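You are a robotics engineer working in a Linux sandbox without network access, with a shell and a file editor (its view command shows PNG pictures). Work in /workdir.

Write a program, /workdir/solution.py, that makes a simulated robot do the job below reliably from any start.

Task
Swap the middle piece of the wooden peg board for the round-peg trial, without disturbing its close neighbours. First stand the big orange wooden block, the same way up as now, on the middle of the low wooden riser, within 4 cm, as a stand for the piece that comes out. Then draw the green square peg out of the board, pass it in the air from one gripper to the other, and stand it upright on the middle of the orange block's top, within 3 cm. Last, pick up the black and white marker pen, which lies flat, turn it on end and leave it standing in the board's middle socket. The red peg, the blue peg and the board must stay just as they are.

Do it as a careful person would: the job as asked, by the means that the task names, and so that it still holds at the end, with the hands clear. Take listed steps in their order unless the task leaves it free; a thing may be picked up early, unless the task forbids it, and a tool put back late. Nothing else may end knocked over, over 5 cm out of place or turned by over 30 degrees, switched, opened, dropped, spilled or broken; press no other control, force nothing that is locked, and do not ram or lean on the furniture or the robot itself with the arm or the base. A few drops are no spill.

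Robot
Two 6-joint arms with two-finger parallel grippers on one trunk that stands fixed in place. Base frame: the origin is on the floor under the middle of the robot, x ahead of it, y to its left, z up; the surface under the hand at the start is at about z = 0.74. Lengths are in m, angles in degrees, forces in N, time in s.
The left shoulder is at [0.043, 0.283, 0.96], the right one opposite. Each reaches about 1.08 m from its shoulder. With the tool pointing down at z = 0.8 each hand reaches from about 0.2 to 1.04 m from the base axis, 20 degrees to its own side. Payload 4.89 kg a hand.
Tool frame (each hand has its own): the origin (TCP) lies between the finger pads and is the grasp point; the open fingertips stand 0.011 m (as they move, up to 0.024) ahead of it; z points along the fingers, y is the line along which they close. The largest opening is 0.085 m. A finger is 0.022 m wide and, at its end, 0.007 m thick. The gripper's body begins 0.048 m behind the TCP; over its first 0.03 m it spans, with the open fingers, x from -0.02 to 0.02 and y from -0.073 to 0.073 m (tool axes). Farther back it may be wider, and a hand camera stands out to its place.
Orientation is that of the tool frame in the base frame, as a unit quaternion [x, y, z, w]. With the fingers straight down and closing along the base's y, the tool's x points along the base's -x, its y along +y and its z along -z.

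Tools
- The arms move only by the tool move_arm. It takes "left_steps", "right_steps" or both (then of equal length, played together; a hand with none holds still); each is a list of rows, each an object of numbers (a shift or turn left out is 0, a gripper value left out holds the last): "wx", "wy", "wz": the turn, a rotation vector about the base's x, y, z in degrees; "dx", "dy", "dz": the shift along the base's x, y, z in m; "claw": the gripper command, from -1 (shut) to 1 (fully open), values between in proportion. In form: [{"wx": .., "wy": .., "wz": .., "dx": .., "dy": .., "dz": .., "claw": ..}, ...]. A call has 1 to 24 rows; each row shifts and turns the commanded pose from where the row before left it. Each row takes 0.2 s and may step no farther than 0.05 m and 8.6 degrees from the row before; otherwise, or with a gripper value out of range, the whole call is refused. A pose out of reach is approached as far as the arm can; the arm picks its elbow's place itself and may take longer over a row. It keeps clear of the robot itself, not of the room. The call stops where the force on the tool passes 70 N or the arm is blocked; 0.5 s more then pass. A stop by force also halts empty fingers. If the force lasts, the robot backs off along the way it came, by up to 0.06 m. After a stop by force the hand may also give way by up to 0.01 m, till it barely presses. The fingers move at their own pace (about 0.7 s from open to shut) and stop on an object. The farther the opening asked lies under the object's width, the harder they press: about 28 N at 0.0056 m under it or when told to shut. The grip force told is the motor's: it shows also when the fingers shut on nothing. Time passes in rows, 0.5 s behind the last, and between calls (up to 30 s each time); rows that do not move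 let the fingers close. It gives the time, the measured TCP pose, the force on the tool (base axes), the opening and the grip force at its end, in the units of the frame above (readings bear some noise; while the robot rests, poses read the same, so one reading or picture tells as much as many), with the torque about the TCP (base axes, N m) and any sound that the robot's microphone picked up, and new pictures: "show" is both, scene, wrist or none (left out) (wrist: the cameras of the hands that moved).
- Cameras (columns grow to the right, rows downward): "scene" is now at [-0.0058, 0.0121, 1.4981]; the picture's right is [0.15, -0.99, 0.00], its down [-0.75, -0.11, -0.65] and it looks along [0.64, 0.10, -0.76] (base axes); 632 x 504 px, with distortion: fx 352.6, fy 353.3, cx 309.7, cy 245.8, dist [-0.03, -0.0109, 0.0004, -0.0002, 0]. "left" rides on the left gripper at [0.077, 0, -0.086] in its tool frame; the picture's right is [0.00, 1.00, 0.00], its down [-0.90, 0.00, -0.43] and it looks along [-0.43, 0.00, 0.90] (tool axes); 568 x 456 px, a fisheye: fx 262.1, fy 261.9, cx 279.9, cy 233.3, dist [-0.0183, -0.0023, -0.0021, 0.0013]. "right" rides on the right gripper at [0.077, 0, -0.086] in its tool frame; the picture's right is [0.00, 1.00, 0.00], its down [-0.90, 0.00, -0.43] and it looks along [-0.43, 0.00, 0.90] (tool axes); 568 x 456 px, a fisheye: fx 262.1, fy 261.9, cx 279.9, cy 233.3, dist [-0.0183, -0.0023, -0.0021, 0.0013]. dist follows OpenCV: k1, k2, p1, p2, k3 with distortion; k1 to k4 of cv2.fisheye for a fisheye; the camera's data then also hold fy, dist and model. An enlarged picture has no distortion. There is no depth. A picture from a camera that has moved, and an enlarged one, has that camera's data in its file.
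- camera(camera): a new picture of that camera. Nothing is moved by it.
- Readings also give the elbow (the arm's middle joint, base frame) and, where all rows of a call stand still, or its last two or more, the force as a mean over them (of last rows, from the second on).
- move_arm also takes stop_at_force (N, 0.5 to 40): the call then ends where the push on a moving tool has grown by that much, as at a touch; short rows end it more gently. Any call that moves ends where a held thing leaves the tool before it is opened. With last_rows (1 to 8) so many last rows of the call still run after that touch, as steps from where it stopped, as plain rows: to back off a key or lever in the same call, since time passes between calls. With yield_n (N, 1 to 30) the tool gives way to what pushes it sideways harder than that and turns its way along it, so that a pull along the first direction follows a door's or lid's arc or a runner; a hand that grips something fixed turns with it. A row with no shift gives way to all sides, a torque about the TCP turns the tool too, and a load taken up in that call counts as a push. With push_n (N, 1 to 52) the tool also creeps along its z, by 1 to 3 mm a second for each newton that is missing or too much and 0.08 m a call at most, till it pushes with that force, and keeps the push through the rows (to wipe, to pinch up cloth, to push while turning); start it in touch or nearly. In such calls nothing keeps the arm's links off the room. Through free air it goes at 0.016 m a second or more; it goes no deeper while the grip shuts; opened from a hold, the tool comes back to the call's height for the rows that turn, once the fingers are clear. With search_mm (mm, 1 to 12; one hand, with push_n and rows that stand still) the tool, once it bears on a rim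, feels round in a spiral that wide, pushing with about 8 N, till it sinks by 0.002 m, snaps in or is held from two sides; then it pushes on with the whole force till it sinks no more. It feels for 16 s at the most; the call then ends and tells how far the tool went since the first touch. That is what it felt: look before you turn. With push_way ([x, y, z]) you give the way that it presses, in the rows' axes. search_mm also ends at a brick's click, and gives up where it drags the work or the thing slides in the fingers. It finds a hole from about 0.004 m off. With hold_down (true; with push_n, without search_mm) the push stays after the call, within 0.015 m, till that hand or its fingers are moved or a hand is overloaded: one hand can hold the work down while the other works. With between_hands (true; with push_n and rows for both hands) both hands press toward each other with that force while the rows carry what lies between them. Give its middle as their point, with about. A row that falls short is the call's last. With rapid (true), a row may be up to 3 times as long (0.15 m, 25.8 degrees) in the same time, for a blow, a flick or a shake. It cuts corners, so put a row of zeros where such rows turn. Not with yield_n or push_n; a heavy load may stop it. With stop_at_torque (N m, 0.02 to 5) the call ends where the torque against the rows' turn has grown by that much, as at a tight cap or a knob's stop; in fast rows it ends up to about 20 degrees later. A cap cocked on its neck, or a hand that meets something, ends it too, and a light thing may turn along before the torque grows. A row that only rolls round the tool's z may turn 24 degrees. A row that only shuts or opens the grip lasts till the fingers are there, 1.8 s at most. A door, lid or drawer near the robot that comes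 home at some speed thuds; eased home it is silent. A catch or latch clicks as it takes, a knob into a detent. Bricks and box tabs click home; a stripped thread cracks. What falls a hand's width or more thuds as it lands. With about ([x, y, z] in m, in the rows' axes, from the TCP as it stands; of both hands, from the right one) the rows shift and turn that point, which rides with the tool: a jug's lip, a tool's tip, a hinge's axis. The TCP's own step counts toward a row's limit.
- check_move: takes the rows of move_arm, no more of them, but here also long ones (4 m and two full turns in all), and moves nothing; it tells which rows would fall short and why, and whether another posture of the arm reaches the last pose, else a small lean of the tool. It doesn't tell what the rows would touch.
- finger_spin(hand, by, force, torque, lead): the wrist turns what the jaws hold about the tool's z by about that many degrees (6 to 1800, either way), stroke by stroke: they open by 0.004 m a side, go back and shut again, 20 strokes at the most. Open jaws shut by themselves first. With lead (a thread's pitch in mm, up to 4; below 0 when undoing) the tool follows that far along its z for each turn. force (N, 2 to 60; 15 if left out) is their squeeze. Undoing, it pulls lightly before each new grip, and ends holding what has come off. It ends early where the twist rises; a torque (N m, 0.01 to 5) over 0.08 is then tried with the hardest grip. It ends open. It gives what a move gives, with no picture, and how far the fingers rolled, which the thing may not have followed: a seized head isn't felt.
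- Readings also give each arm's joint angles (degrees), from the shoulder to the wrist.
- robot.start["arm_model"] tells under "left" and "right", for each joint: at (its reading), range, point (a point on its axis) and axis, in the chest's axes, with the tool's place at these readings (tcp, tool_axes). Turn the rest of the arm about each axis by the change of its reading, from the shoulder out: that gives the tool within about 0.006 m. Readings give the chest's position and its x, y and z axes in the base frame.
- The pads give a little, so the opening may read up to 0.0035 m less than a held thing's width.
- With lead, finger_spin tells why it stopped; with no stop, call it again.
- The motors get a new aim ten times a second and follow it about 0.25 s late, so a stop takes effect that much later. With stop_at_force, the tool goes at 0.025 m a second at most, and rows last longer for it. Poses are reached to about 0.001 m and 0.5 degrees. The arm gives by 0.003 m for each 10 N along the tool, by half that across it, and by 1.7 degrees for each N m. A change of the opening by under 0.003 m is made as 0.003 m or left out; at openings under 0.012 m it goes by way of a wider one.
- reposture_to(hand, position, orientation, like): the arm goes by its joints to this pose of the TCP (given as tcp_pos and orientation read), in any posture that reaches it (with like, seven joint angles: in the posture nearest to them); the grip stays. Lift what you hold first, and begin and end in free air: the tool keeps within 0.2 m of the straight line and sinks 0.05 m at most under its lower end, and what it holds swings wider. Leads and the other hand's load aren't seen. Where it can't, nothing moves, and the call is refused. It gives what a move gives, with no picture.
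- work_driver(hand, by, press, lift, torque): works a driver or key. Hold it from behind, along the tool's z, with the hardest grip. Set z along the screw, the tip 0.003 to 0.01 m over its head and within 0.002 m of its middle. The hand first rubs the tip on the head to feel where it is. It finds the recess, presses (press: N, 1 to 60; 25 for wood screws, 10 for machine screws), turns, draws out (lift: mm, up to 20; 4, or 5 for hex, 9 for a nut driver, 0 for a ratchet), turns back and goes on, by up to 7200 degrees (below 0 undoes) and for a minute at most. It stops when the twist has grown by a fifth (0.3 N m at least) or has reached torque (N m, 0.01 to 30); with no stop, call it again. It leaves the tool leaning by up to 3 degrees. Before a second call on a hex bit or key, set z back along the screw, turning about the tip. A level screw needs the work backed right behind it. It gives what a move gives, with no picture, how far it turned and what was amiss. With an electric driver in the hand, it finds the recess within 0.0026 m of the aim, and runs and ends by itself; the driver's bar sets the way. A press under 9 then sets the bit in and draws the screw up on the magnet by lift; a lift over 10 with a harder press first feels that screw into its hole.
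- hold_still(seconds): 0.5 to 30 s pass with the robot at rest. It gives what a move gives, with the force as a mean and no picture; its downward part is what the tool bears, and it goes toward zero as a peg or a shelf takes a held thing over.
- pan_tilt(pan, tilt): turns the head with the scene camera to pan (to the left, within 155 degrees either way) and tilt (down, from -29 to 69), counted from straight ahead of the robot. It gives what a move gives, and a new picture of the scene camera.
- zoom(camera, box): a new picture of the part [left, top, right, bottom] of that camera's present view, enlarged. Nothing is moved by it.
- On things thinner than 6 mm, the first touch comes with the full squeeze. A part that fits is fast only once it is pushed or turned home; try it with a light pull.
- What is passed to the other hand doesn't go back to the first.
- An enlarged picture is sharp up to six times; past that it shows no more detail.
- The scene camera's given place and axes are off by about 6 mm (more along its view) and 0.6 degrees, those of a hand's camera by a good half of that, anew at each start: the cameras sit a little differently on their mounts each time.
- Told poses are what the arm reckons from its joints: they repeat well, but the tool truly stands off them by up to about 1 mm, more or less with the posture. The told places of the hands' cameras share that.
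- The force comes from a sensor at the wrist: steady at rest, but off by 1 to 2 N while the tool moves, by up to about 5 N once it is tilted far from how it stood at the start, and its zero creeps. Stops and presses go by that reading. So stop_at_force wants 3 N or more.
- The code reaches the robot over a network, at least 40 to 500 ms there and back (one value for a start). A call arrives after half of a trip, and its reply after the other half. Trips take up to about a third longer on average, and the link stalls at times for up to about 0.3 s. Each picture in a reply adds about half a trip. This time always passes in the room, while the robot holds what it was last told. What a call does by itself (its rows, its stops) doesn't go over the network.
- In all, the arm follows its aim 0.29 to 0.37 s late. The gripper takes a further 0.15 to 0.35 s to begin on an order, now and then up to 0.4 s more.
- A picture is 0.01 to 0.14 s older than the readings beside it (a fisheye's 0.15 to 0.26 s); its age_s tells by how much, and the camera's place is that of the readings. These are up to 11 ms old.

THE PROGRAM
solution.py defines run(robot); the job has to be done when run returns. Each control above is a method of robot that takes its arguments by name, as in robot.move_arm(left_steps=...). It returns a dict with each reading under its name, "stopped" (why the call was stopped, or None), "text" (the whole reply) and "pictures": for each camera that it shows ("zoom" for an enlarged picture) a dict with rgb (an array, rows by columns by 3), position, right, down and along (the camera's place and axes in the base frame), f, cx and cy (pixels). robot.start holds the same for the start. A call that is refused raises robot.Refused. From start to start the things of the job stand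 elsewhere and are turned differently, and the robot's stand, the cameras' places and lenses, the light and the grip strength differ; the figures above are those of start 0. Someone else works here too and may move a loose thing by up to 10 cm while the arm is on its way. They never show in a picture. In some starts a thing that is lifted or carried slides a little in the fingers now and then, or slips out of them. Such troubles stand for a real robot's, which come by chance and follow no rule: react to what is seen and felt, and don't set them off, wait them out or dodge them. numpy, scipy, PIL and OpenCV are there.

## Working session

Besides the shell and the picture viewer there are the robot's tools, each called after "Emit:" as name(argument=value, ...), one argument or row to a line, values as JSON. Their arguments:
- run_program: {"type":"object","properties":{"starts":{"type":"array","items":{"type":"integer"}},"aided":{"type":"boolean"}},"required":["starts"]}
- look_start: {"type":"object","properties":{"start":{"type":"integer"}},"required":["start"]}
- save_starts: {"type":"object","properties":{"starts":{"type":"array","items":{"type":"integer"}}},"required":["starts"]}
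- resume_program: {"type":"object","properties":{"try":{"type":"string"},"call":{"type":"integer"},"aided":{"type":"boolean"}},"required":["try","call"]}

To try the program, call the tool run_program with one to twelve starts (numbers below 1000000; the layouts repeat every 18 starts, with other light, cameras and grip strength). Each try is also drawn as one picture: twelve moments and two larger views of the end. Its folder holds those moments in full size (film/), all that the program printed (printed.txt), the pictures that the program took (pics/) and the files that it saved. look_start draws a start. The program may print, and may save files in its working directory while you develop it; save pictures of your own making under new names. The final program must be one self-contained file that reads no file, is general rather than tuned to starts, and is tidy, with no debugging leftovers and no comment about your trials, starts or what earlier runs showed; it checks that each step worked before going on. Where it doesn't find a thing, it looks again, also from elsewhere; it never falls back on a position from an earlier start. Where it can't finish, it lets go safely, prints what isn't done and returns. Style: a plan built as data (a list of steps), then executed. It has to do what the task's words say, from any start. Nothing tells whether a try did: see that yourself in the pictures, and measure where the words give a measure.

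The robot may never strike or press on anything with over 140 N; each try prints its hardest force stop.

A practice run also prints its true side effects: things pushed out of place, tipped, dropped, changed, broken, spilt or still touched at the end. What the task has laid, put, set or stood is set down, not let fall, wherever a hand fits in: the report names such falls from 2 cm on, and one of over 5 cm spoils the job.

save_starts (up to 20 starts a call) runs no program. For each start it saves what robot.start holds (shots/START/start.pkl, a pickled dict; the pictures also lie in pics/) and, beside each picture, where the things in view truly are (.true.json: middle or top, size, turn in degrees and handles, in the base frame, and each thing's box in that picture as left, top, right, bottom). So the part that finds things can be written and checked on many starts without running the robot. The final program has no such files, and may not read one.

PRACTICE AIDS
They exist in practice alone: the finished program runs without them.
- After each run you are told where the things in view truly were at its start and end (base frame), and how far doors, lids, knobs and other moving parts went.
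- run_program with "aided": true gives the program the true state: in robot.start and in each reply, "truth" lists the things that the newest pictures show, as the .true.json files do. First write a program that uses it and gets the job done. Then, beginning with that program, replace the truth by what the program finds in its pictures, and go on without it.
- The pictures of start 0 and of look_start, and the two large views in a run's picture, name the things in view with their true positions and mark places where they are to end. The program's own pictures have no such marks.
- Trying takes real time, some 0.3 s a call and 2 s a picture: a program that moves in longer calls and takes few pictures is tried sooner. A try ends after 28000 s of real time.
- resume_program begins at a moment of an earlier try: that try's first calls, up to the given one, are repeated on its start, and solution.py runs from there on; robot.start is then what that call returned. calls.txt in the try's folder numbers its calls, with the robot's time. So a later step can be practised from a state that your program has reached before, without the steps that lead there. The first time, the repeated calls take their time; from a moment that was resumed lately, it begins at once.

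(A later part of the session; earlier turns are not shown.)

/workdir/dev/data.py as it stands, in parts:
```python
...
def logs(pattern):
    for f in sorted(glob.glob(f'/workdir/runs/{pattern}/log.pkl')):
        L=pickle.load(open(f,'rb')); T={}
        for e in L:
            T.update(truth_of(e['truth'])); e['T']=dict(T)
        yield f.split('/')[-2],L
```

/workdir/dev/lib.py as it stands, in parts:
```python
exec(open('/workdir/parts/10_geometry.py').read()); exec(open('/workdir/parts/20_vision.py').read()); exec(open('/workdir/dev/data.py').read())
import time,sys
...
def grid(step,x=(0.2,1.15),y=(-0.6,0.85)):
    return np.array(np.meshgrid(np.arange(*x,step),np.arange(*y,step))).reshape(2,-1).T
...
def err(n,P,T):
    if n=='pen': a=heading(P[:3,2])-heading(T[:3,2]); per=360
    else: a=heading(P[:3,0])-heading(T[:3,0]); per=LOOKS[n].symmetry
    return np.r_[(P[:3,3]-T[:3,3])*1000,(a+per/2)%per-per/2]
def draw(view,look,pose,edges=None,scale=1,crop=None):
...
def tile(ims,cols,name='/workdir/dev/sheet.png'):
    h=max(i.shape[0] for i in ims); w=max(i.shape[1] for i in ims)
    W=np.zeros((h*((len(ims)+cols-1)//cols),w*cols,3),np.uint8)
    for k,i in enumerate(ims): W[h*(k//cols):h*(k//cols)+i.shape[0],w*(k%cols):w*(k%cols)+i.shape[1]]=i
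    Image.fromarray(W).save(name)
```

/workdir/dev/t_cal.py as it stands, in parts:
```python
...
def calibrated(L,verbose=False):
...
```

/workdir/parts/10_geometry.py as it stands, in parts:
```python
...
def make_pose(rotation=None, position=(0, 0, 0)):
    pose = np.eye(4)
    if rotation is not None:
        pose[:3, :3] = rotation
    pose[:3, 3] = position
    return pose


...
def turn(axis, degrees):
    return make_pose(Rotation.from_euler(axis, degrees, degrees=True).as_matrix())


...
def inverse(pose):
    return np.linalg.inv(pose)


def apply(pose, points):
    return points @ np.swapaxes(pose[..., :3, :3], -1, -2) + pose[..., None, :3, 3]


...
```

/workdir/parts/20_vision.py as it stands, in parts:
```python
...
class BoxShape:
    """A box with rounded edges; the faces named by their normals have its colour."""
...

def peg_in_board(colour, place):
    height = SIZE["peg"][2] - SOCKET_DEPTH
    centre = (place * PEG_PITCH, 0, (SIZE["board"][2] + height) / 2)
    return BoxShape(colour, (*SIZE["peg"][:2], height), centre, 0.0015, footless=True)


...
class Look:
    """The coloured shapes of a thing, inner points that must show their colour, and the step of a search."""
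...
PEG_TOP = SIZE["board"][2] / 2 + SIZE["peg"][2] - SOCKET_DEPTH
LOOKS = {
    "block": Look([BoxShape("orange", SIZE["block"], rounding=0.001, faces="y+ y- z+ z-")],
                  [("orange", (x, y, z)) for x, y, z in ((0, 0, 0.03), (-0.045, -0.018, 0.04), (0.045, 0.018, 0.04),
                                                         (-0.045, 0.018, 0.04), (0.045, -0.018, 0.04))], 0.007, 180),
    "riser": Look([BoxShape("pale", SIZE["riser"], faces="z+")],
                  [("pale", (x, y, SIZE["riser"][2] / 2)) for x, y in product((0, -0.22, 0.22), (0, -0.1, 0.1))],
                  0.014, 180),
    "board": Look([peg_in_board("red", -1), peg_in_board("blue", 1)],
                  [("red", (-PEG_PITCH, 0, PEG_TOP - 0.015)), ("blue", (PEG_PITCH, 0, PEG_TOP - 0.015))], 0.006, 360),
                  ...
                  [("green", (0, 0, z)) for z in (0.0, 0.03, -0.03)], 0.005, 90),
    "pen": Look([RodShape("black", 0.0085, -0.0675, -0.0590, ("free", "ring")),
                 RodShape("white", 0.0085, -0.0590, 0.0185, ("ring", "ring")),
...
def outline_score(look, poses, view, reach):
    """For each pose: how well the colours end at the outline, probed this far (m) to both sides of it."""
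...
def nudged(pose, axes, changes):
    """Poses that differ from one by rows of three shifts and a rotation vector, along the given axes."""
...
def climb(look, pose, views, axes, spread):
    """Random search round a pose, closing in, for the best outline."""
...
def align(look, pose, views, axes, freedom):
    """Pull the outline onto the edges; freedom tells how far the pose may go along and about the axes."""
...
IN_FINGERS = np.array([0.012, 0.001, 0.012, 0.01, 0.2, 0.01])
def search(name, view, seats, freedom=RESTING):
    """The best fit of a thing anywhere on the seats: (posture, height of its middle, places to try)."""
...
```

View /workdir/dev/sheet.png

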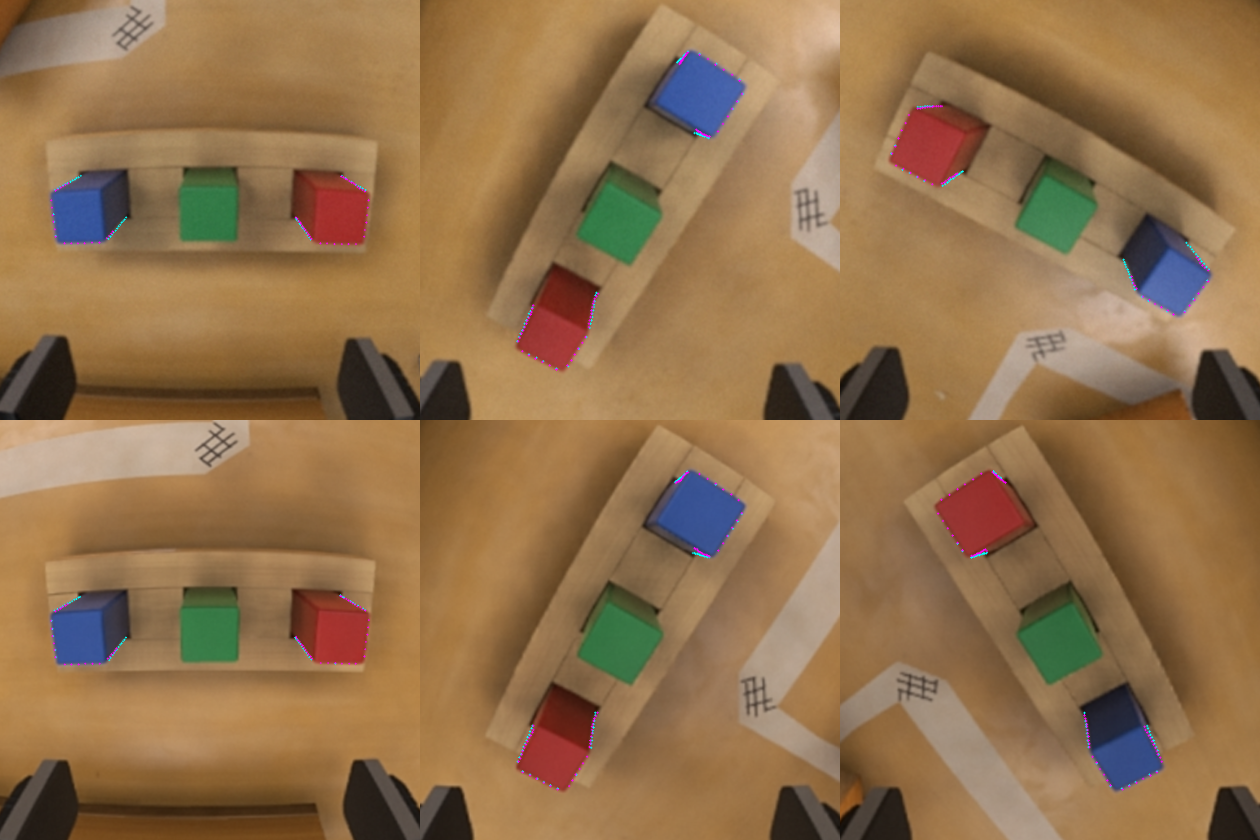

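```bash
cd /workdir && cat > dev/t_near.py <<'EOF'
exec(open('/workdir/dev/t_cal.py').read().split("if __name__")[0])
def around(c,r,step): return grid(step,(c[0]-r,c[0]+r),(c[1]-r,c[1]+r))+0.0013
for name,L in logs('00[34]*'):
    cams,view,board=calibrated(L); print(name)
    for k,e in enumerate(L):
        w,_,n=e['tag'].partition('_')
        if w in('hover','near','at') and n in LOOKS:
            v=view(e); T=e['T'][n]; t=time.time()
            post=turn('y',90) if n=='pen' else np.eye(4)
            h={'pen':TABLE_Z+0.009,'block':TABLE_Z+0.0465,'green':TABLE_Z+0.012+0.0425}[n]
            f=search(n,v,[(post,h,around(T[:3,3],0.12 if n!='green' else 0.02,LOOKS[n].step))])
            print(f'  {k:2d} {e["tag"]:12s}','none' if f is None else f'{err(n,f.pose,T).round(1)} {f.match:.2f} {time.time()-t:.1f}s')
EOF
python3 dev/t_near.py
```

```text
003_start0
  12 hover_block  [ 41.3 -30.2   0.3   0.1] 1.00 0.5s
  13 hover_block  [ 0.7 -0.3  0.3 -0.2] 1.00 0.4s
  14 hover_block  [ 0.9 -0.2  0.3 -0.2] 1.00 0.4s
  15 near_block   [ 1.3 -0.3  0.5 -0.2] 1.00 0.4s
  16 at_block     [ 1.6 -0.3  0.9 -0.1] 0.60 0.4s
  24 hover_green  [  0.4   7.2   0.5 -17.8] 0.46 0.3s
  25 near_green   [-0.2  1.   0.6 -1.6] 0.53 0.3s
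  26 at_green     [-3.1  0.5  0.5 24.5] 0.48 0.3s
  39 hover_pen    [ 0.3 -1.  -0.1 -0.7] 0.93 0.5s
  40 near_pen     [ 0.5 -1.2 -0.5 -0.8] 0.89 0.5s
  41 at_pen       [ 0.5 -0.9 -0.2 -0.7] 0.78 0.5s
003_start8
  12 hover_block  [ 1.4  0.6  0.7 -0.3] 1.00 0.4s
  13 near_block   [-7.7 -1.1  0.4 -0.4] 0.82 0.3s
  14 at_block     [ 1.1  0.8  0.8 -0.2] 0.74 0.3s
  15 hover_block  [ 1.3  0.5  0.6 -0.3] 1.00 0.3s
  16 near_block   [ 0.9  0.4  0.5 -0.5] 0.88 0.3s
  17 at_block     [ 1.   0.4  0.9 -0.3] 0.75 0.4s
  18 hover_block  [ 1.6  1.1  0.6 -0.3] 1.00 0.4s
  19 near_block   [-7.3 -0.9  0.5 -0.5] 0.78 0.3s
  20 at_block     [ 0.9  1.   0.9 -0.3] 0.75 0.3s
  21 hover_block  [ 1.1  0.6  0.6 -0.3] 1.00 0.5s
  22 near_block   [-7.9 -1.6  0.3 -0.5] 0.81 0.5s
  23 at_block     [ 1.2  0.5  0.9 -0.4] 0.75 0.4s
004_start1
  12 hover_block  [0.4 0.8 0.2 0. ] 1.00 0.5s
  13 near_block   [-0.1  0.6 -0.   0.1] 0.97 0.5s
  14 at_block     [-0.   1.   0.5  0.1] 0.75 0.5s
  20 hover_green  [-0.3  0.9  0.4  0.1] 0.55 0.3s
  21 near_green   [-0.4  1.3  0.2  0.3] 0.57 0.3s
  22 at_green     [-0.3  1.7  0.1 -0.1] 0.58 0.2s
004_start2
  12 hover_block  [-1.7 10.3  0.2 -0. ] 0.97 0.4s
  13 hover_block  [ 0.1  0.1  0.5 -0.2] 1.00 0.4s
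  14 near_block   [ 0.1 -0.   0.7 -0.2] 1.00 0.3s
  15 at_block     [ 0.   0.   1.1 -0.1] 0.70 0.3s
  21 hover_green  [0.1 0.4 0.4 0.2] 0.51 0.2s
  22 near_green   [ 0.2  1.   0.5 -1. ] 0.56 0.2s
  23 at_green     [ 0.1  1.   0.1 -0.5] 0.55 0.3s
  34 hover_pen    [ 0.3 -0.8  0.1 -0.9] 0.89 0.3s
  35 near_pen     [ 0.1 -0.7  0.2 -1. ] 0.86 0.3s
  36 at_pen       [ 0.2 -0.7  0.4 -1.1] 0.78 0.3s
004_start3
  12 hover_block  [ 0.4 -0.   0.3  0. ] 1.00 0.4s
  13 near_block   [ 0.5 -0.2  0.9  0.1] 0.97 0.3s
  14 at_block     [-5.7  4.2  1.2  0.1] 0.73 0.4s
004_start4
  12 hover_block  [1.5 0.2 0.9 0.1] 1.00 0.5s
  13 near_block   [1.3 0.  1.1 0.1] 0.92 0.5s
  14 hover_block  [1.4 0.  0.6 0.1] 1.00 0.4s
  15 near_block   [1.3 0.1 1.2 0. ] 1.00 0.4s
  16 at_block     [1.  0.1 1.3 0.1] 0.75 0.3s
004_start7
  12 hover_block  [0.6 0.7 0.1 0.1] 0.88 0.4s
  13 near_block   [0.5 0.5 0.  0.1] 0.81 0.4s
  14 at_block     [ 0.5  0.9 -0.2  0.1] 0.75 0.3s
  20 hover_green  [-0.6 -0.1  0.3  0.1] 0.47 0.3s
  21 near_green   [-0.2 -0.   0.5 -1.7] 0.47 0.3s
  22 at_green     [-0.7 -0.6  0.7 -3.6] 0.50 0.3s
  33 hover_pen    [ 0.2 -0.9 -0.2  0.1] 0.98 0.5s
  34 near_pen     [ 0.4 -0.9 -0.1  0. ] 0.91 0.4s
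  35 at_pen       [ 0.5 -1.1 -0.6  0. ] 0.71 0.4s
004_start8
  12 hover_block  [ 1.5  0.5  0.4 -0.2] 1.00 0.6s
  13 near_block   [ 1.3  0.6  0.4 -0.4] 0.88 0.6s
  14 at_block     [ 1.3  0.6  0.8 -0.1] 0.75 0.5s
  20 hover_green  [ 3.4 -3.   0.6 -0.3] 0.58 0.4s
  21 near_green   [ 2.8 -3.5  0.8  3.1] 0.43 0.4s
  22 at_green     [ 3.3 -3.4  1.4 -0.3] 0.43 0.4s
  33 hover_pen    [-0.9  1.2  0.2 -0.1] 0.89 0.6s
  34 near_pen     [-0.9  1.4  0.3 -0. ] 0.88 0.5s
  35 at_pen       [-0.8  1.6  0.3 -0.1] 0.77 0.4s
```

```bash
cd /workdir && python3 - <<'EOF'
p='parts/20_vision.py'; s=open(p).read()
s=s.replace('''def peg_in_board(colour, place):
    height = SIZE["peg"][2] - SOCKET_DEPTH
    centre = (place * PEG_PITCH, 0, (SIZE["board"][2] + height) / 2)
    return BoxShape(colour, (*SIZE["peg"][:2], height), centre, 0.0015, footless=True)
''','''def seated_peg(colour, x, top):
    """The part of a peg that shows above the board."""
    height = SIZE["peg"][2] - SOCKET_DEPTH
    return BoxShape(colour, (*SIZE["peg"][:2], height), (x, 0, top - height / 2), 0.0015, footless=True)
''')
s=s.replace('''[peg_in_board("red", -1), peg_in_board("blue", 1)]''','''[seated_peg("red", -PEG_PITCH, PEG_TOP), seated_peg("blue", PEG_PITCH, PEG_TOP)]''')
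s=s.replace('''    "pen": Look(''','''    "seated green": Look([seated_peg("green", 0, SIZE["peg"][2] / 2)],
                         [("green", (0, 0, z)) for z in (0.02, 0.038, 0.0)], 0.005, 90),
    "pen": Look(''')
open(p,'w').write(s)
EOF
cat > dev/t_hand.py <<'EOF'
exec(open('/workdir/dev/t_cal.py').read().split("if __name__")[0])
def around(c,r,step): return grid(step,(c[0]-r,c[0]+r),(c[1]-r,c[1]+r))+0.0013
def tcp(e,h): return make_pose(Rotation.from_quat(e['reading'][h+'_orientation']).as_matrix(),e['reading'][h+'_tcp_pos'])
def in_fingers(name,tool,inside,views):
    look=LOOKS[name]; axes=tool[:3,:3]
    changes=np.array([(x,0,z,0,a,0) for x,z,a in product(np.arange(-.036,.037,.004),np.arange(-.036,.037,.004),np.radians(np.arange(-36,37,4)))])
    pivot=tool.copy(); 
    poses=nudged(tool,axes,changes)@inside
    scores=np.mean([outline_score(look,poses,v,look.step) for v in views],0)
    scores-=0.1*np.linalg.norm(changes/[.036,1,.036,1,.63,1],axis=1)
    fits=[]
    for pose in (tool@inside,poses[np.argmax(scores)]):
        pose,score=climb(look,pose,views,axes,np.array([.003,0,.003,0,.04,0]))
        fits.append((align(look,pose,views,axes,IN_FINGERS),score))
    return fits
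ims=[]
for name,L in logs('00[34]*'):
    cams,view,board=calibrated(L); print(name)
    for k,e in enumerate(L):
        w,_,n=e['tag'].partition('_')
        if w in('hover','near','at') and n=='green':
            v=view(e); T=e['T'][n]; t=time.time()
            f=search('seated green',v,[(np.eye(4),TABLE_Z+0.012+0.0425,around(T[:3,3],0.02,0.005))])
            print(f'  {k:2d} {e["tag"]:12s}','none' if f is None else f'{err(n,f.pose,T).round(1)} {f.match:.2f} {time.time()-t:.1f}s')
        for h,(n,inside) in e['held'].items():
            if h not in e['pictures']: continue
            v=view(e); tool=tcp(e,h); t=time.time()
            out=f'  {k:2d} {e["tag"]:12s} {h:5s}'
            tr=[x for x in e['truth'] if NAMES.get(x['name'])==n]
            for f,s in in_fingers(n,tool,inside,[v]):
                d=(inverse(tool)@f.pose)[:3,3]-apply(inverse(tool),e['T'][n][None,:3,3])[0]
                out+=f' | {(d*1000).round(1)} rot {gap(f.pose,tool@inside)[1]:.1f} m {f.match:.2f} s {s:.2f}'
            print(out,'tilt',tr[0]['tilt'] if tr else None,f'{time.time()-t:.1f}s')
            if w in sys.argv[1:] : ims.append(draw(v,LOOKS[n],f.pose,f.edges[0],1)[::1,::1])
if ims: tile([cv2.resize(i,None,fx=.62,fy=.62,interpolation=cv2.INTER_AREA) for i in ims],4)
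EOF
python3 dev/t_hand.py over
```

```text
003_start0
  17 lifted_block right | [-0.3  1.  -0.1] rot 0.2 m 0.58 s 0.53 | [ 9.9 -0.2  4.7] rot 10.3 m 0.31 s 0.60 tilt 0 0.5s
  18 over_block   right | [-1.8  1.3 -0.1] rot 0.3 m 0.59 s 0.59 | [-1.8  1.3 -0.1] rot 0.3 m 0.58 s 0.59 tilt 0 0.4s
  20 down_block   right | [-1.   1.   0.5] rot 0.6 m 0.64 s 0.61 | [ 8.9 -0.   5. ] rot 10.4 m 0.23 s 0.59 tilt 0 0.4s
  24 hover_green  [-0.3 -0.1  0.4 -0.2] 0.72 0.2s
  25 near_green   [-0.4  0.7  0.1  0.1] 0.77 0.2s
  26 at_green     [-0.4  1.1 -0.1  0. ] 0.94 0.2s
  27 lifted_green left  | [-2.1  0.8  0.9] rot 0.6 m 0.96 s 0.96 | [-2.1  0.9  1. ] rot 0.6 m 0.96 s 0.95 tilt 0 0.3s
  28 meet         left  | [-0.9  0.3  1.7] rot 1.2 m 0.92 s 0.99 | [-0.9  0.3  1.7] rot 1.2 m 0.92 s 0.99 tilt 0 0.3s
  32 passed       right | [-1.8  1.2  2.2] rot 1.7 m 0.69 s 0.72 | [4.8 1.2 2.3] rot 0.4 m 0.79 s 0.74 tilt 1 0.3s
  33 over_green   right | [-2.5  1.1  0.4] rot 1.3 m 0.88 s 0.88 | [-2.7  1.1  0.7] rot 2.0 m 0.87 s 0.81 tilt 1 0.3s
  35 down_green   right | [-1.5  1.   0.9] rot 0.8 m 0.88 s 0.83 | [-1.4  1.   0.8] rot 0.8 m 0.88 s 0.80 tilt 1 0.3s
  42 lifted_pen   left  | [-2.3  0.3  1.2] rot 1.7 m 0.71 s 0.55 | [-2.4  0.3  1.4] rot 2.0 m 0.71 s 0.59 tilt 1 0.2s
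  43 over_pen     left  | [-5.   1.3  6.3] rot 11.8 m 0.67 s 0.67 | [-5.1  1.3  6.3] rot 11.8 m 0.67 s 0.66 tilt 90 0.2s
  45 down_pen     left  | [-1.1  1.3  1.8] rot 4.1 m 0.49 s 0.45 | [-20.    0.1  19.4] rot 2.7 m 0.44 s 0.45 tilt 90 0.2s
003_start8
004_start1
  15 lifted_block right | [-0.1  0.9 -0.8] rot 0.2 m 0.67 s 0.61 | [15.4  0.1  8. ] rot 21.3 m 0.31 s 0.57 tilt 0 0.6s
  16 over_block   right | [-0.3 -0.5  0.2] rot 0.4 m 0.72 s 0.64 | [15.5 -0.4  5.6] rot 0.5 m 0.62 s 0.37 tilt 0 0.4s
  17 down_block   right | [-0.2  0.1  0.3] rot 0.3 m 0.69 s 0.60 | [-0.2  0.1  0.3] rot 0.3 m 0.69 s 0.53 tilt 0 0.4s
  20 hover_green  [-0.3  0.9  0.4 -0.1] 0.76 0.2s
  21 near_green   [-0.4  1.3  0.1  0.2] 0.85 0.2s
  22 at_green     [-0.2  1.8  0.   0. ] 0.88 0.2s
  23 lifted_green left  | [-2.2  0.4  1. ] rot 0.7 m 1.00 s 0.96 | [-2.2  0.4  1. ] rot 0.7 m 1.00 s 0.97 tilt 0 0.4s
  24 meet         left  | [-1.6  0.9  0.4] rot 0.6 m 0.92 s 0.97 | [-1.6  0.9  0.4] rot 0.6 m 0.92 s 0.97 tilt 0 0.3s
  27 passed       right | [-0.9  1.   0.3] rot 0.5 m 0.97 s 0.99 | [-1.1  1.   0.5] rot 0.8 m 0.97 s 0.97 tilt 0 0.3s
  30 trouble      right | [-0.3  1.  -0.3] rot 0.4 m 0.97 s 1.00 | [-0.4  1.  -0.2] rot 0.6 m 0.97 s 1.00 tilt 0 0.3s
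004_start2
  16 lifted_block right | [ 0.4  0.2 -0.4] rot 0.2 m 0.68 s 0.79 | [ 0.4  0.2 -0.1] rot 0.3 m 0.72 s 0.77 tilt 0 0.4s
  17 over_block   right | [-0.1 -0.1  0. ] rot 0.2 m 0.76 s 0.72 | [-0.1 -0.1  0. ] rot 0.2 m 0.74 s 0.76 tilt 0 0.4s
  18 down_block   right | [2.6 0.8 0.3] rot 0.3 m 0.68 s 0.80 | [2.6 0.8 0.3] rot 0.3 m 0.68 s 0.78 tilt 0 0.4s
  21 hover_green  [0.1 0.4 0.3 0.1] 0.76 0.2s
  22 near_green   [ 0.1  0.8  0.1 -0.2] 0.83 0.2s
  23 at_green     [ 0.1  1.  -0.  -0.4] 0.86 0.2s
  24 lifted_green left  | [-1.8  0.4  1.4] rot 0.7 m 0.96 s 0.94 | [-1.8  0.4  1.5] rot 0.7 m 0.96 s 0.95 tilt 0 0.4s
  25 meet         left  | [-0.6 -0.3  0.6] rot 0.3 m 0.90 s 0.99 | [-0.6 -0.3  0.6] rot 0.3 m 0.90 s 0.99 tilt 0 0.3s
  28 passed       right | [-0.4 -0.1 -0.3] rot 3.3 m 0.79 s 0.97 | [ 5.3 -0.  -0. ] rot 0.4 m 0.80 s 0.92 tilt 0 0.3s
  29 over_green   right | [-1.2  0.1  1.4] rot 0.3 m 0.81 s 0.98 | [-1.2  0.1  1.4] rot 0.3 m 0.81 s 0.98 tilt 0 0.4s
  30 down_green   right | [-2.3 -0.1  2.5] rot 1.5 m 0.77 s 0.95 | [-2.3 -0.1  2.5] rot 1.5 m 0.77 s 0.95 tilt 0 0.4s
  37 lifted_pen   left  | [-1.8  1.1  2. ] rot 3.3 m 0.63 s 0.48 | [-2.   1.1  2.3] rot 3.6 m 0.63 s 0.45 tilt 3 0.3s
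  38 over_pen     left  | [ 6.7  1.3 -8.4] rot 7.4 m 0.59 s 0.53 | [-5.9  0.2  7.9] rot 15.6 m 0.59 s 0.54 tilt 90 0.3s
  39 down_pen     left  | [ 0.5  1.8 -0.1] rot 0.3 m 0.19 s 0.14 | [-9.1  0.8 14.7] rot 6.9 m 0.19 s 0.18 tilt 90 0.3s
004_start3
  15 lifted_block left  | [-1.1  0.6  0. ] rot 0.2 m 0.74 s 0.58 | [-1.1  0.6  0. ] rot 0.2 m 0.74 s 0.53 tilt 0 0.6s
004_start4
  17 lifted_block right | [ 0.2  1.2 -2.3] rot 1.7 m 0.87 s 0.25 | [-0.8  0.9 -1.2] rot 0.4 m 0.94 s 0.75 tilt 2 0.5s
004_start7
  15 lifted_block left  | [-0.6  0.3  0.9] rot 0.7 m 0.68 s 0.69 | [ 3.8 -0.5 11.1] rot 24.4 m 0.30 s 0.66 tilt 0 0.4s
  16 over_block   left  | [-1.2  0.5  0.6] rot 0.7 m 0.75 s 0.67 | [-1.2  0.5  0.6] rot 0.7 m 0.75 s 0.61 tilt 1 0.4s
  17 down_block   left  | [-1.2  0.1  1.2] rot 0.5 m 0.75 s 0.72 | [21.3 -0.1 22.8] rot 0.6 m 0.69 s 0.62 tilt 0 0.4s
  20 hover_green  [-0.6 -0.1  0.2  0.3] 0.64 0.2s
  21 near_green   [-0.1  0.4  0.  -0.1] 0.67 0.2s
  22 at_green     [-0.2 -0.5 -0.1  0.2] 0.81 0.2s
  23 lifted_green right | [-0.4  0.   0.5] rot 0.3 m 0.78 s 0.86 | [-2.7 -0.1 -4.8] rot 10.6 m 0.65 s 0.82 tilt 0 0.3s
  24 meet         right | [-1.   0.9  1.3] rot 0.2 m 0.96 s 0.90 | [-1.   0.9  1.3] rot 0.2 m 0.96 s 0.90 tilt 0 0.3s
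  27 passed       left  | [-1.   0.8  0.8] rot 0.6 m 0.82 s 0.91 | [-1.   0.8  0.8] rot 0.6 m 0.82 s 0.91 tilt 0 0.3s
  28 over_green   left  | [-2.   0.8  0.8] rot 1.6 m 0.85 s 0.95 | [-2.   0.8  1. ] rot 1.4 m 0.82 s 0.95 tilt 0 0.3s
  29 down_green   left  | [-2.3  0.9 -0.1] rot 0.6 m 0.82 s 0.94 | [-2.3  0.9 -0.1] rot 0.6 m 0.82 s 0.94 tilt 0 0.3s
  36 lifted_pen   left  | [-4.6 -0.2  7. ] rot 2.5 m 0.81 s 0.74 | [-4.6 -0.1  7. ] rot 2.5 m 0.81 s 0.73 tilt 0 0.2s
  37 over_pen     left  | [-4.6 -1.2  5.9] rot 2.8 m 0.63 s 0.63 | [-4.6 -1.2  5.9] rot 2.8 m 0.63 s 0.61 tilt 90 0.3s
  38 down_pen     left  | [-4.3 -1.5  7.2] rot 1.9 m 0.48 s 0.47 | [-4.4 -0.8  7.7] rot 12.9 m 0.47 s 0.52 tilt 90 0.2s
004_start8
  15 lifted_block left  | [-1.3  0.4 -0.7] rot 0.3 m 0.70 s 0.68 | [21.1  0.6 15.6] rot 0.6 m 0.69 s 0.58 tilt 0 0.5s
  16 over_block   left  | [-2.1 -1.3 -0.3] rot 0.3 m 0.74 s 0.75 | [18.7 -1.1 14.9] rot 0.4 m 0.68 s 0.45 tilt 1 0.4s
  17 down_block   left  | [-1.9 -0.9  0. ] rot 0.3 m 0.76 s 0.75 | [20.2 -0.7 16.1] rot 0.4 m 0.69 s 0.52 tilt 0 0.4s
  20 hover_green  [ 3.3 -2.9  0.7 -0.3] 0.75 0.3s
  21 near_green   [ 2.9 -3.1  1.2  0.1] 0.67 0.3s
  22 at_green     [ 3.2 -3.1  2.  -0.1] 0.64 0.3s
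  23 lifted_green right | [ -4.6   1.6 -10.3] rot 12.7 m 0.75 s 0.71 | [-10.8   2.2  -4.6] rot 12.2 m 0.96 s 0.84 tilt 0 0.6s
  24 meet         right | [-2.4  1.7 -4.2] rot 0.3 m 0.91 s 0.57 | [-0.   0.8 -7. ] rot 1.0 m 0.50 s 0.62 tilt 1 0.4s
  27 passed       left  | [-0.9  0.9  1.7] rot 0.6 m 0.87 s 1.00 | [-0.9  0.9  1.8] rot 0.5 m 0.87 s 1.00 tilt 0 0.3s
  28 over_green   left  | [0.3 0.8 1.9] rot 0.8 m 0.85 s 1.00 | [0.2 0.8 2.1] rot 0.6 m 0.85 s 1.00 tilt 0 0.3s
  29 down_green   left  | [0.5 0.6 0.9] rot 0.8 m 0.88 s 1.00 | [0.5 0.6 0.9] rot 0.8 m 0.88 s 1.00 tilt 0 0.3s
  36 lifted_pen   left  | [-2.   1.   0.3] rot 2.3 m 0.65 s 0.52 | [-2.2  1.1  0.5] rot 2.5 m 0.65 s 0.48 tilt 3 0.2s
```

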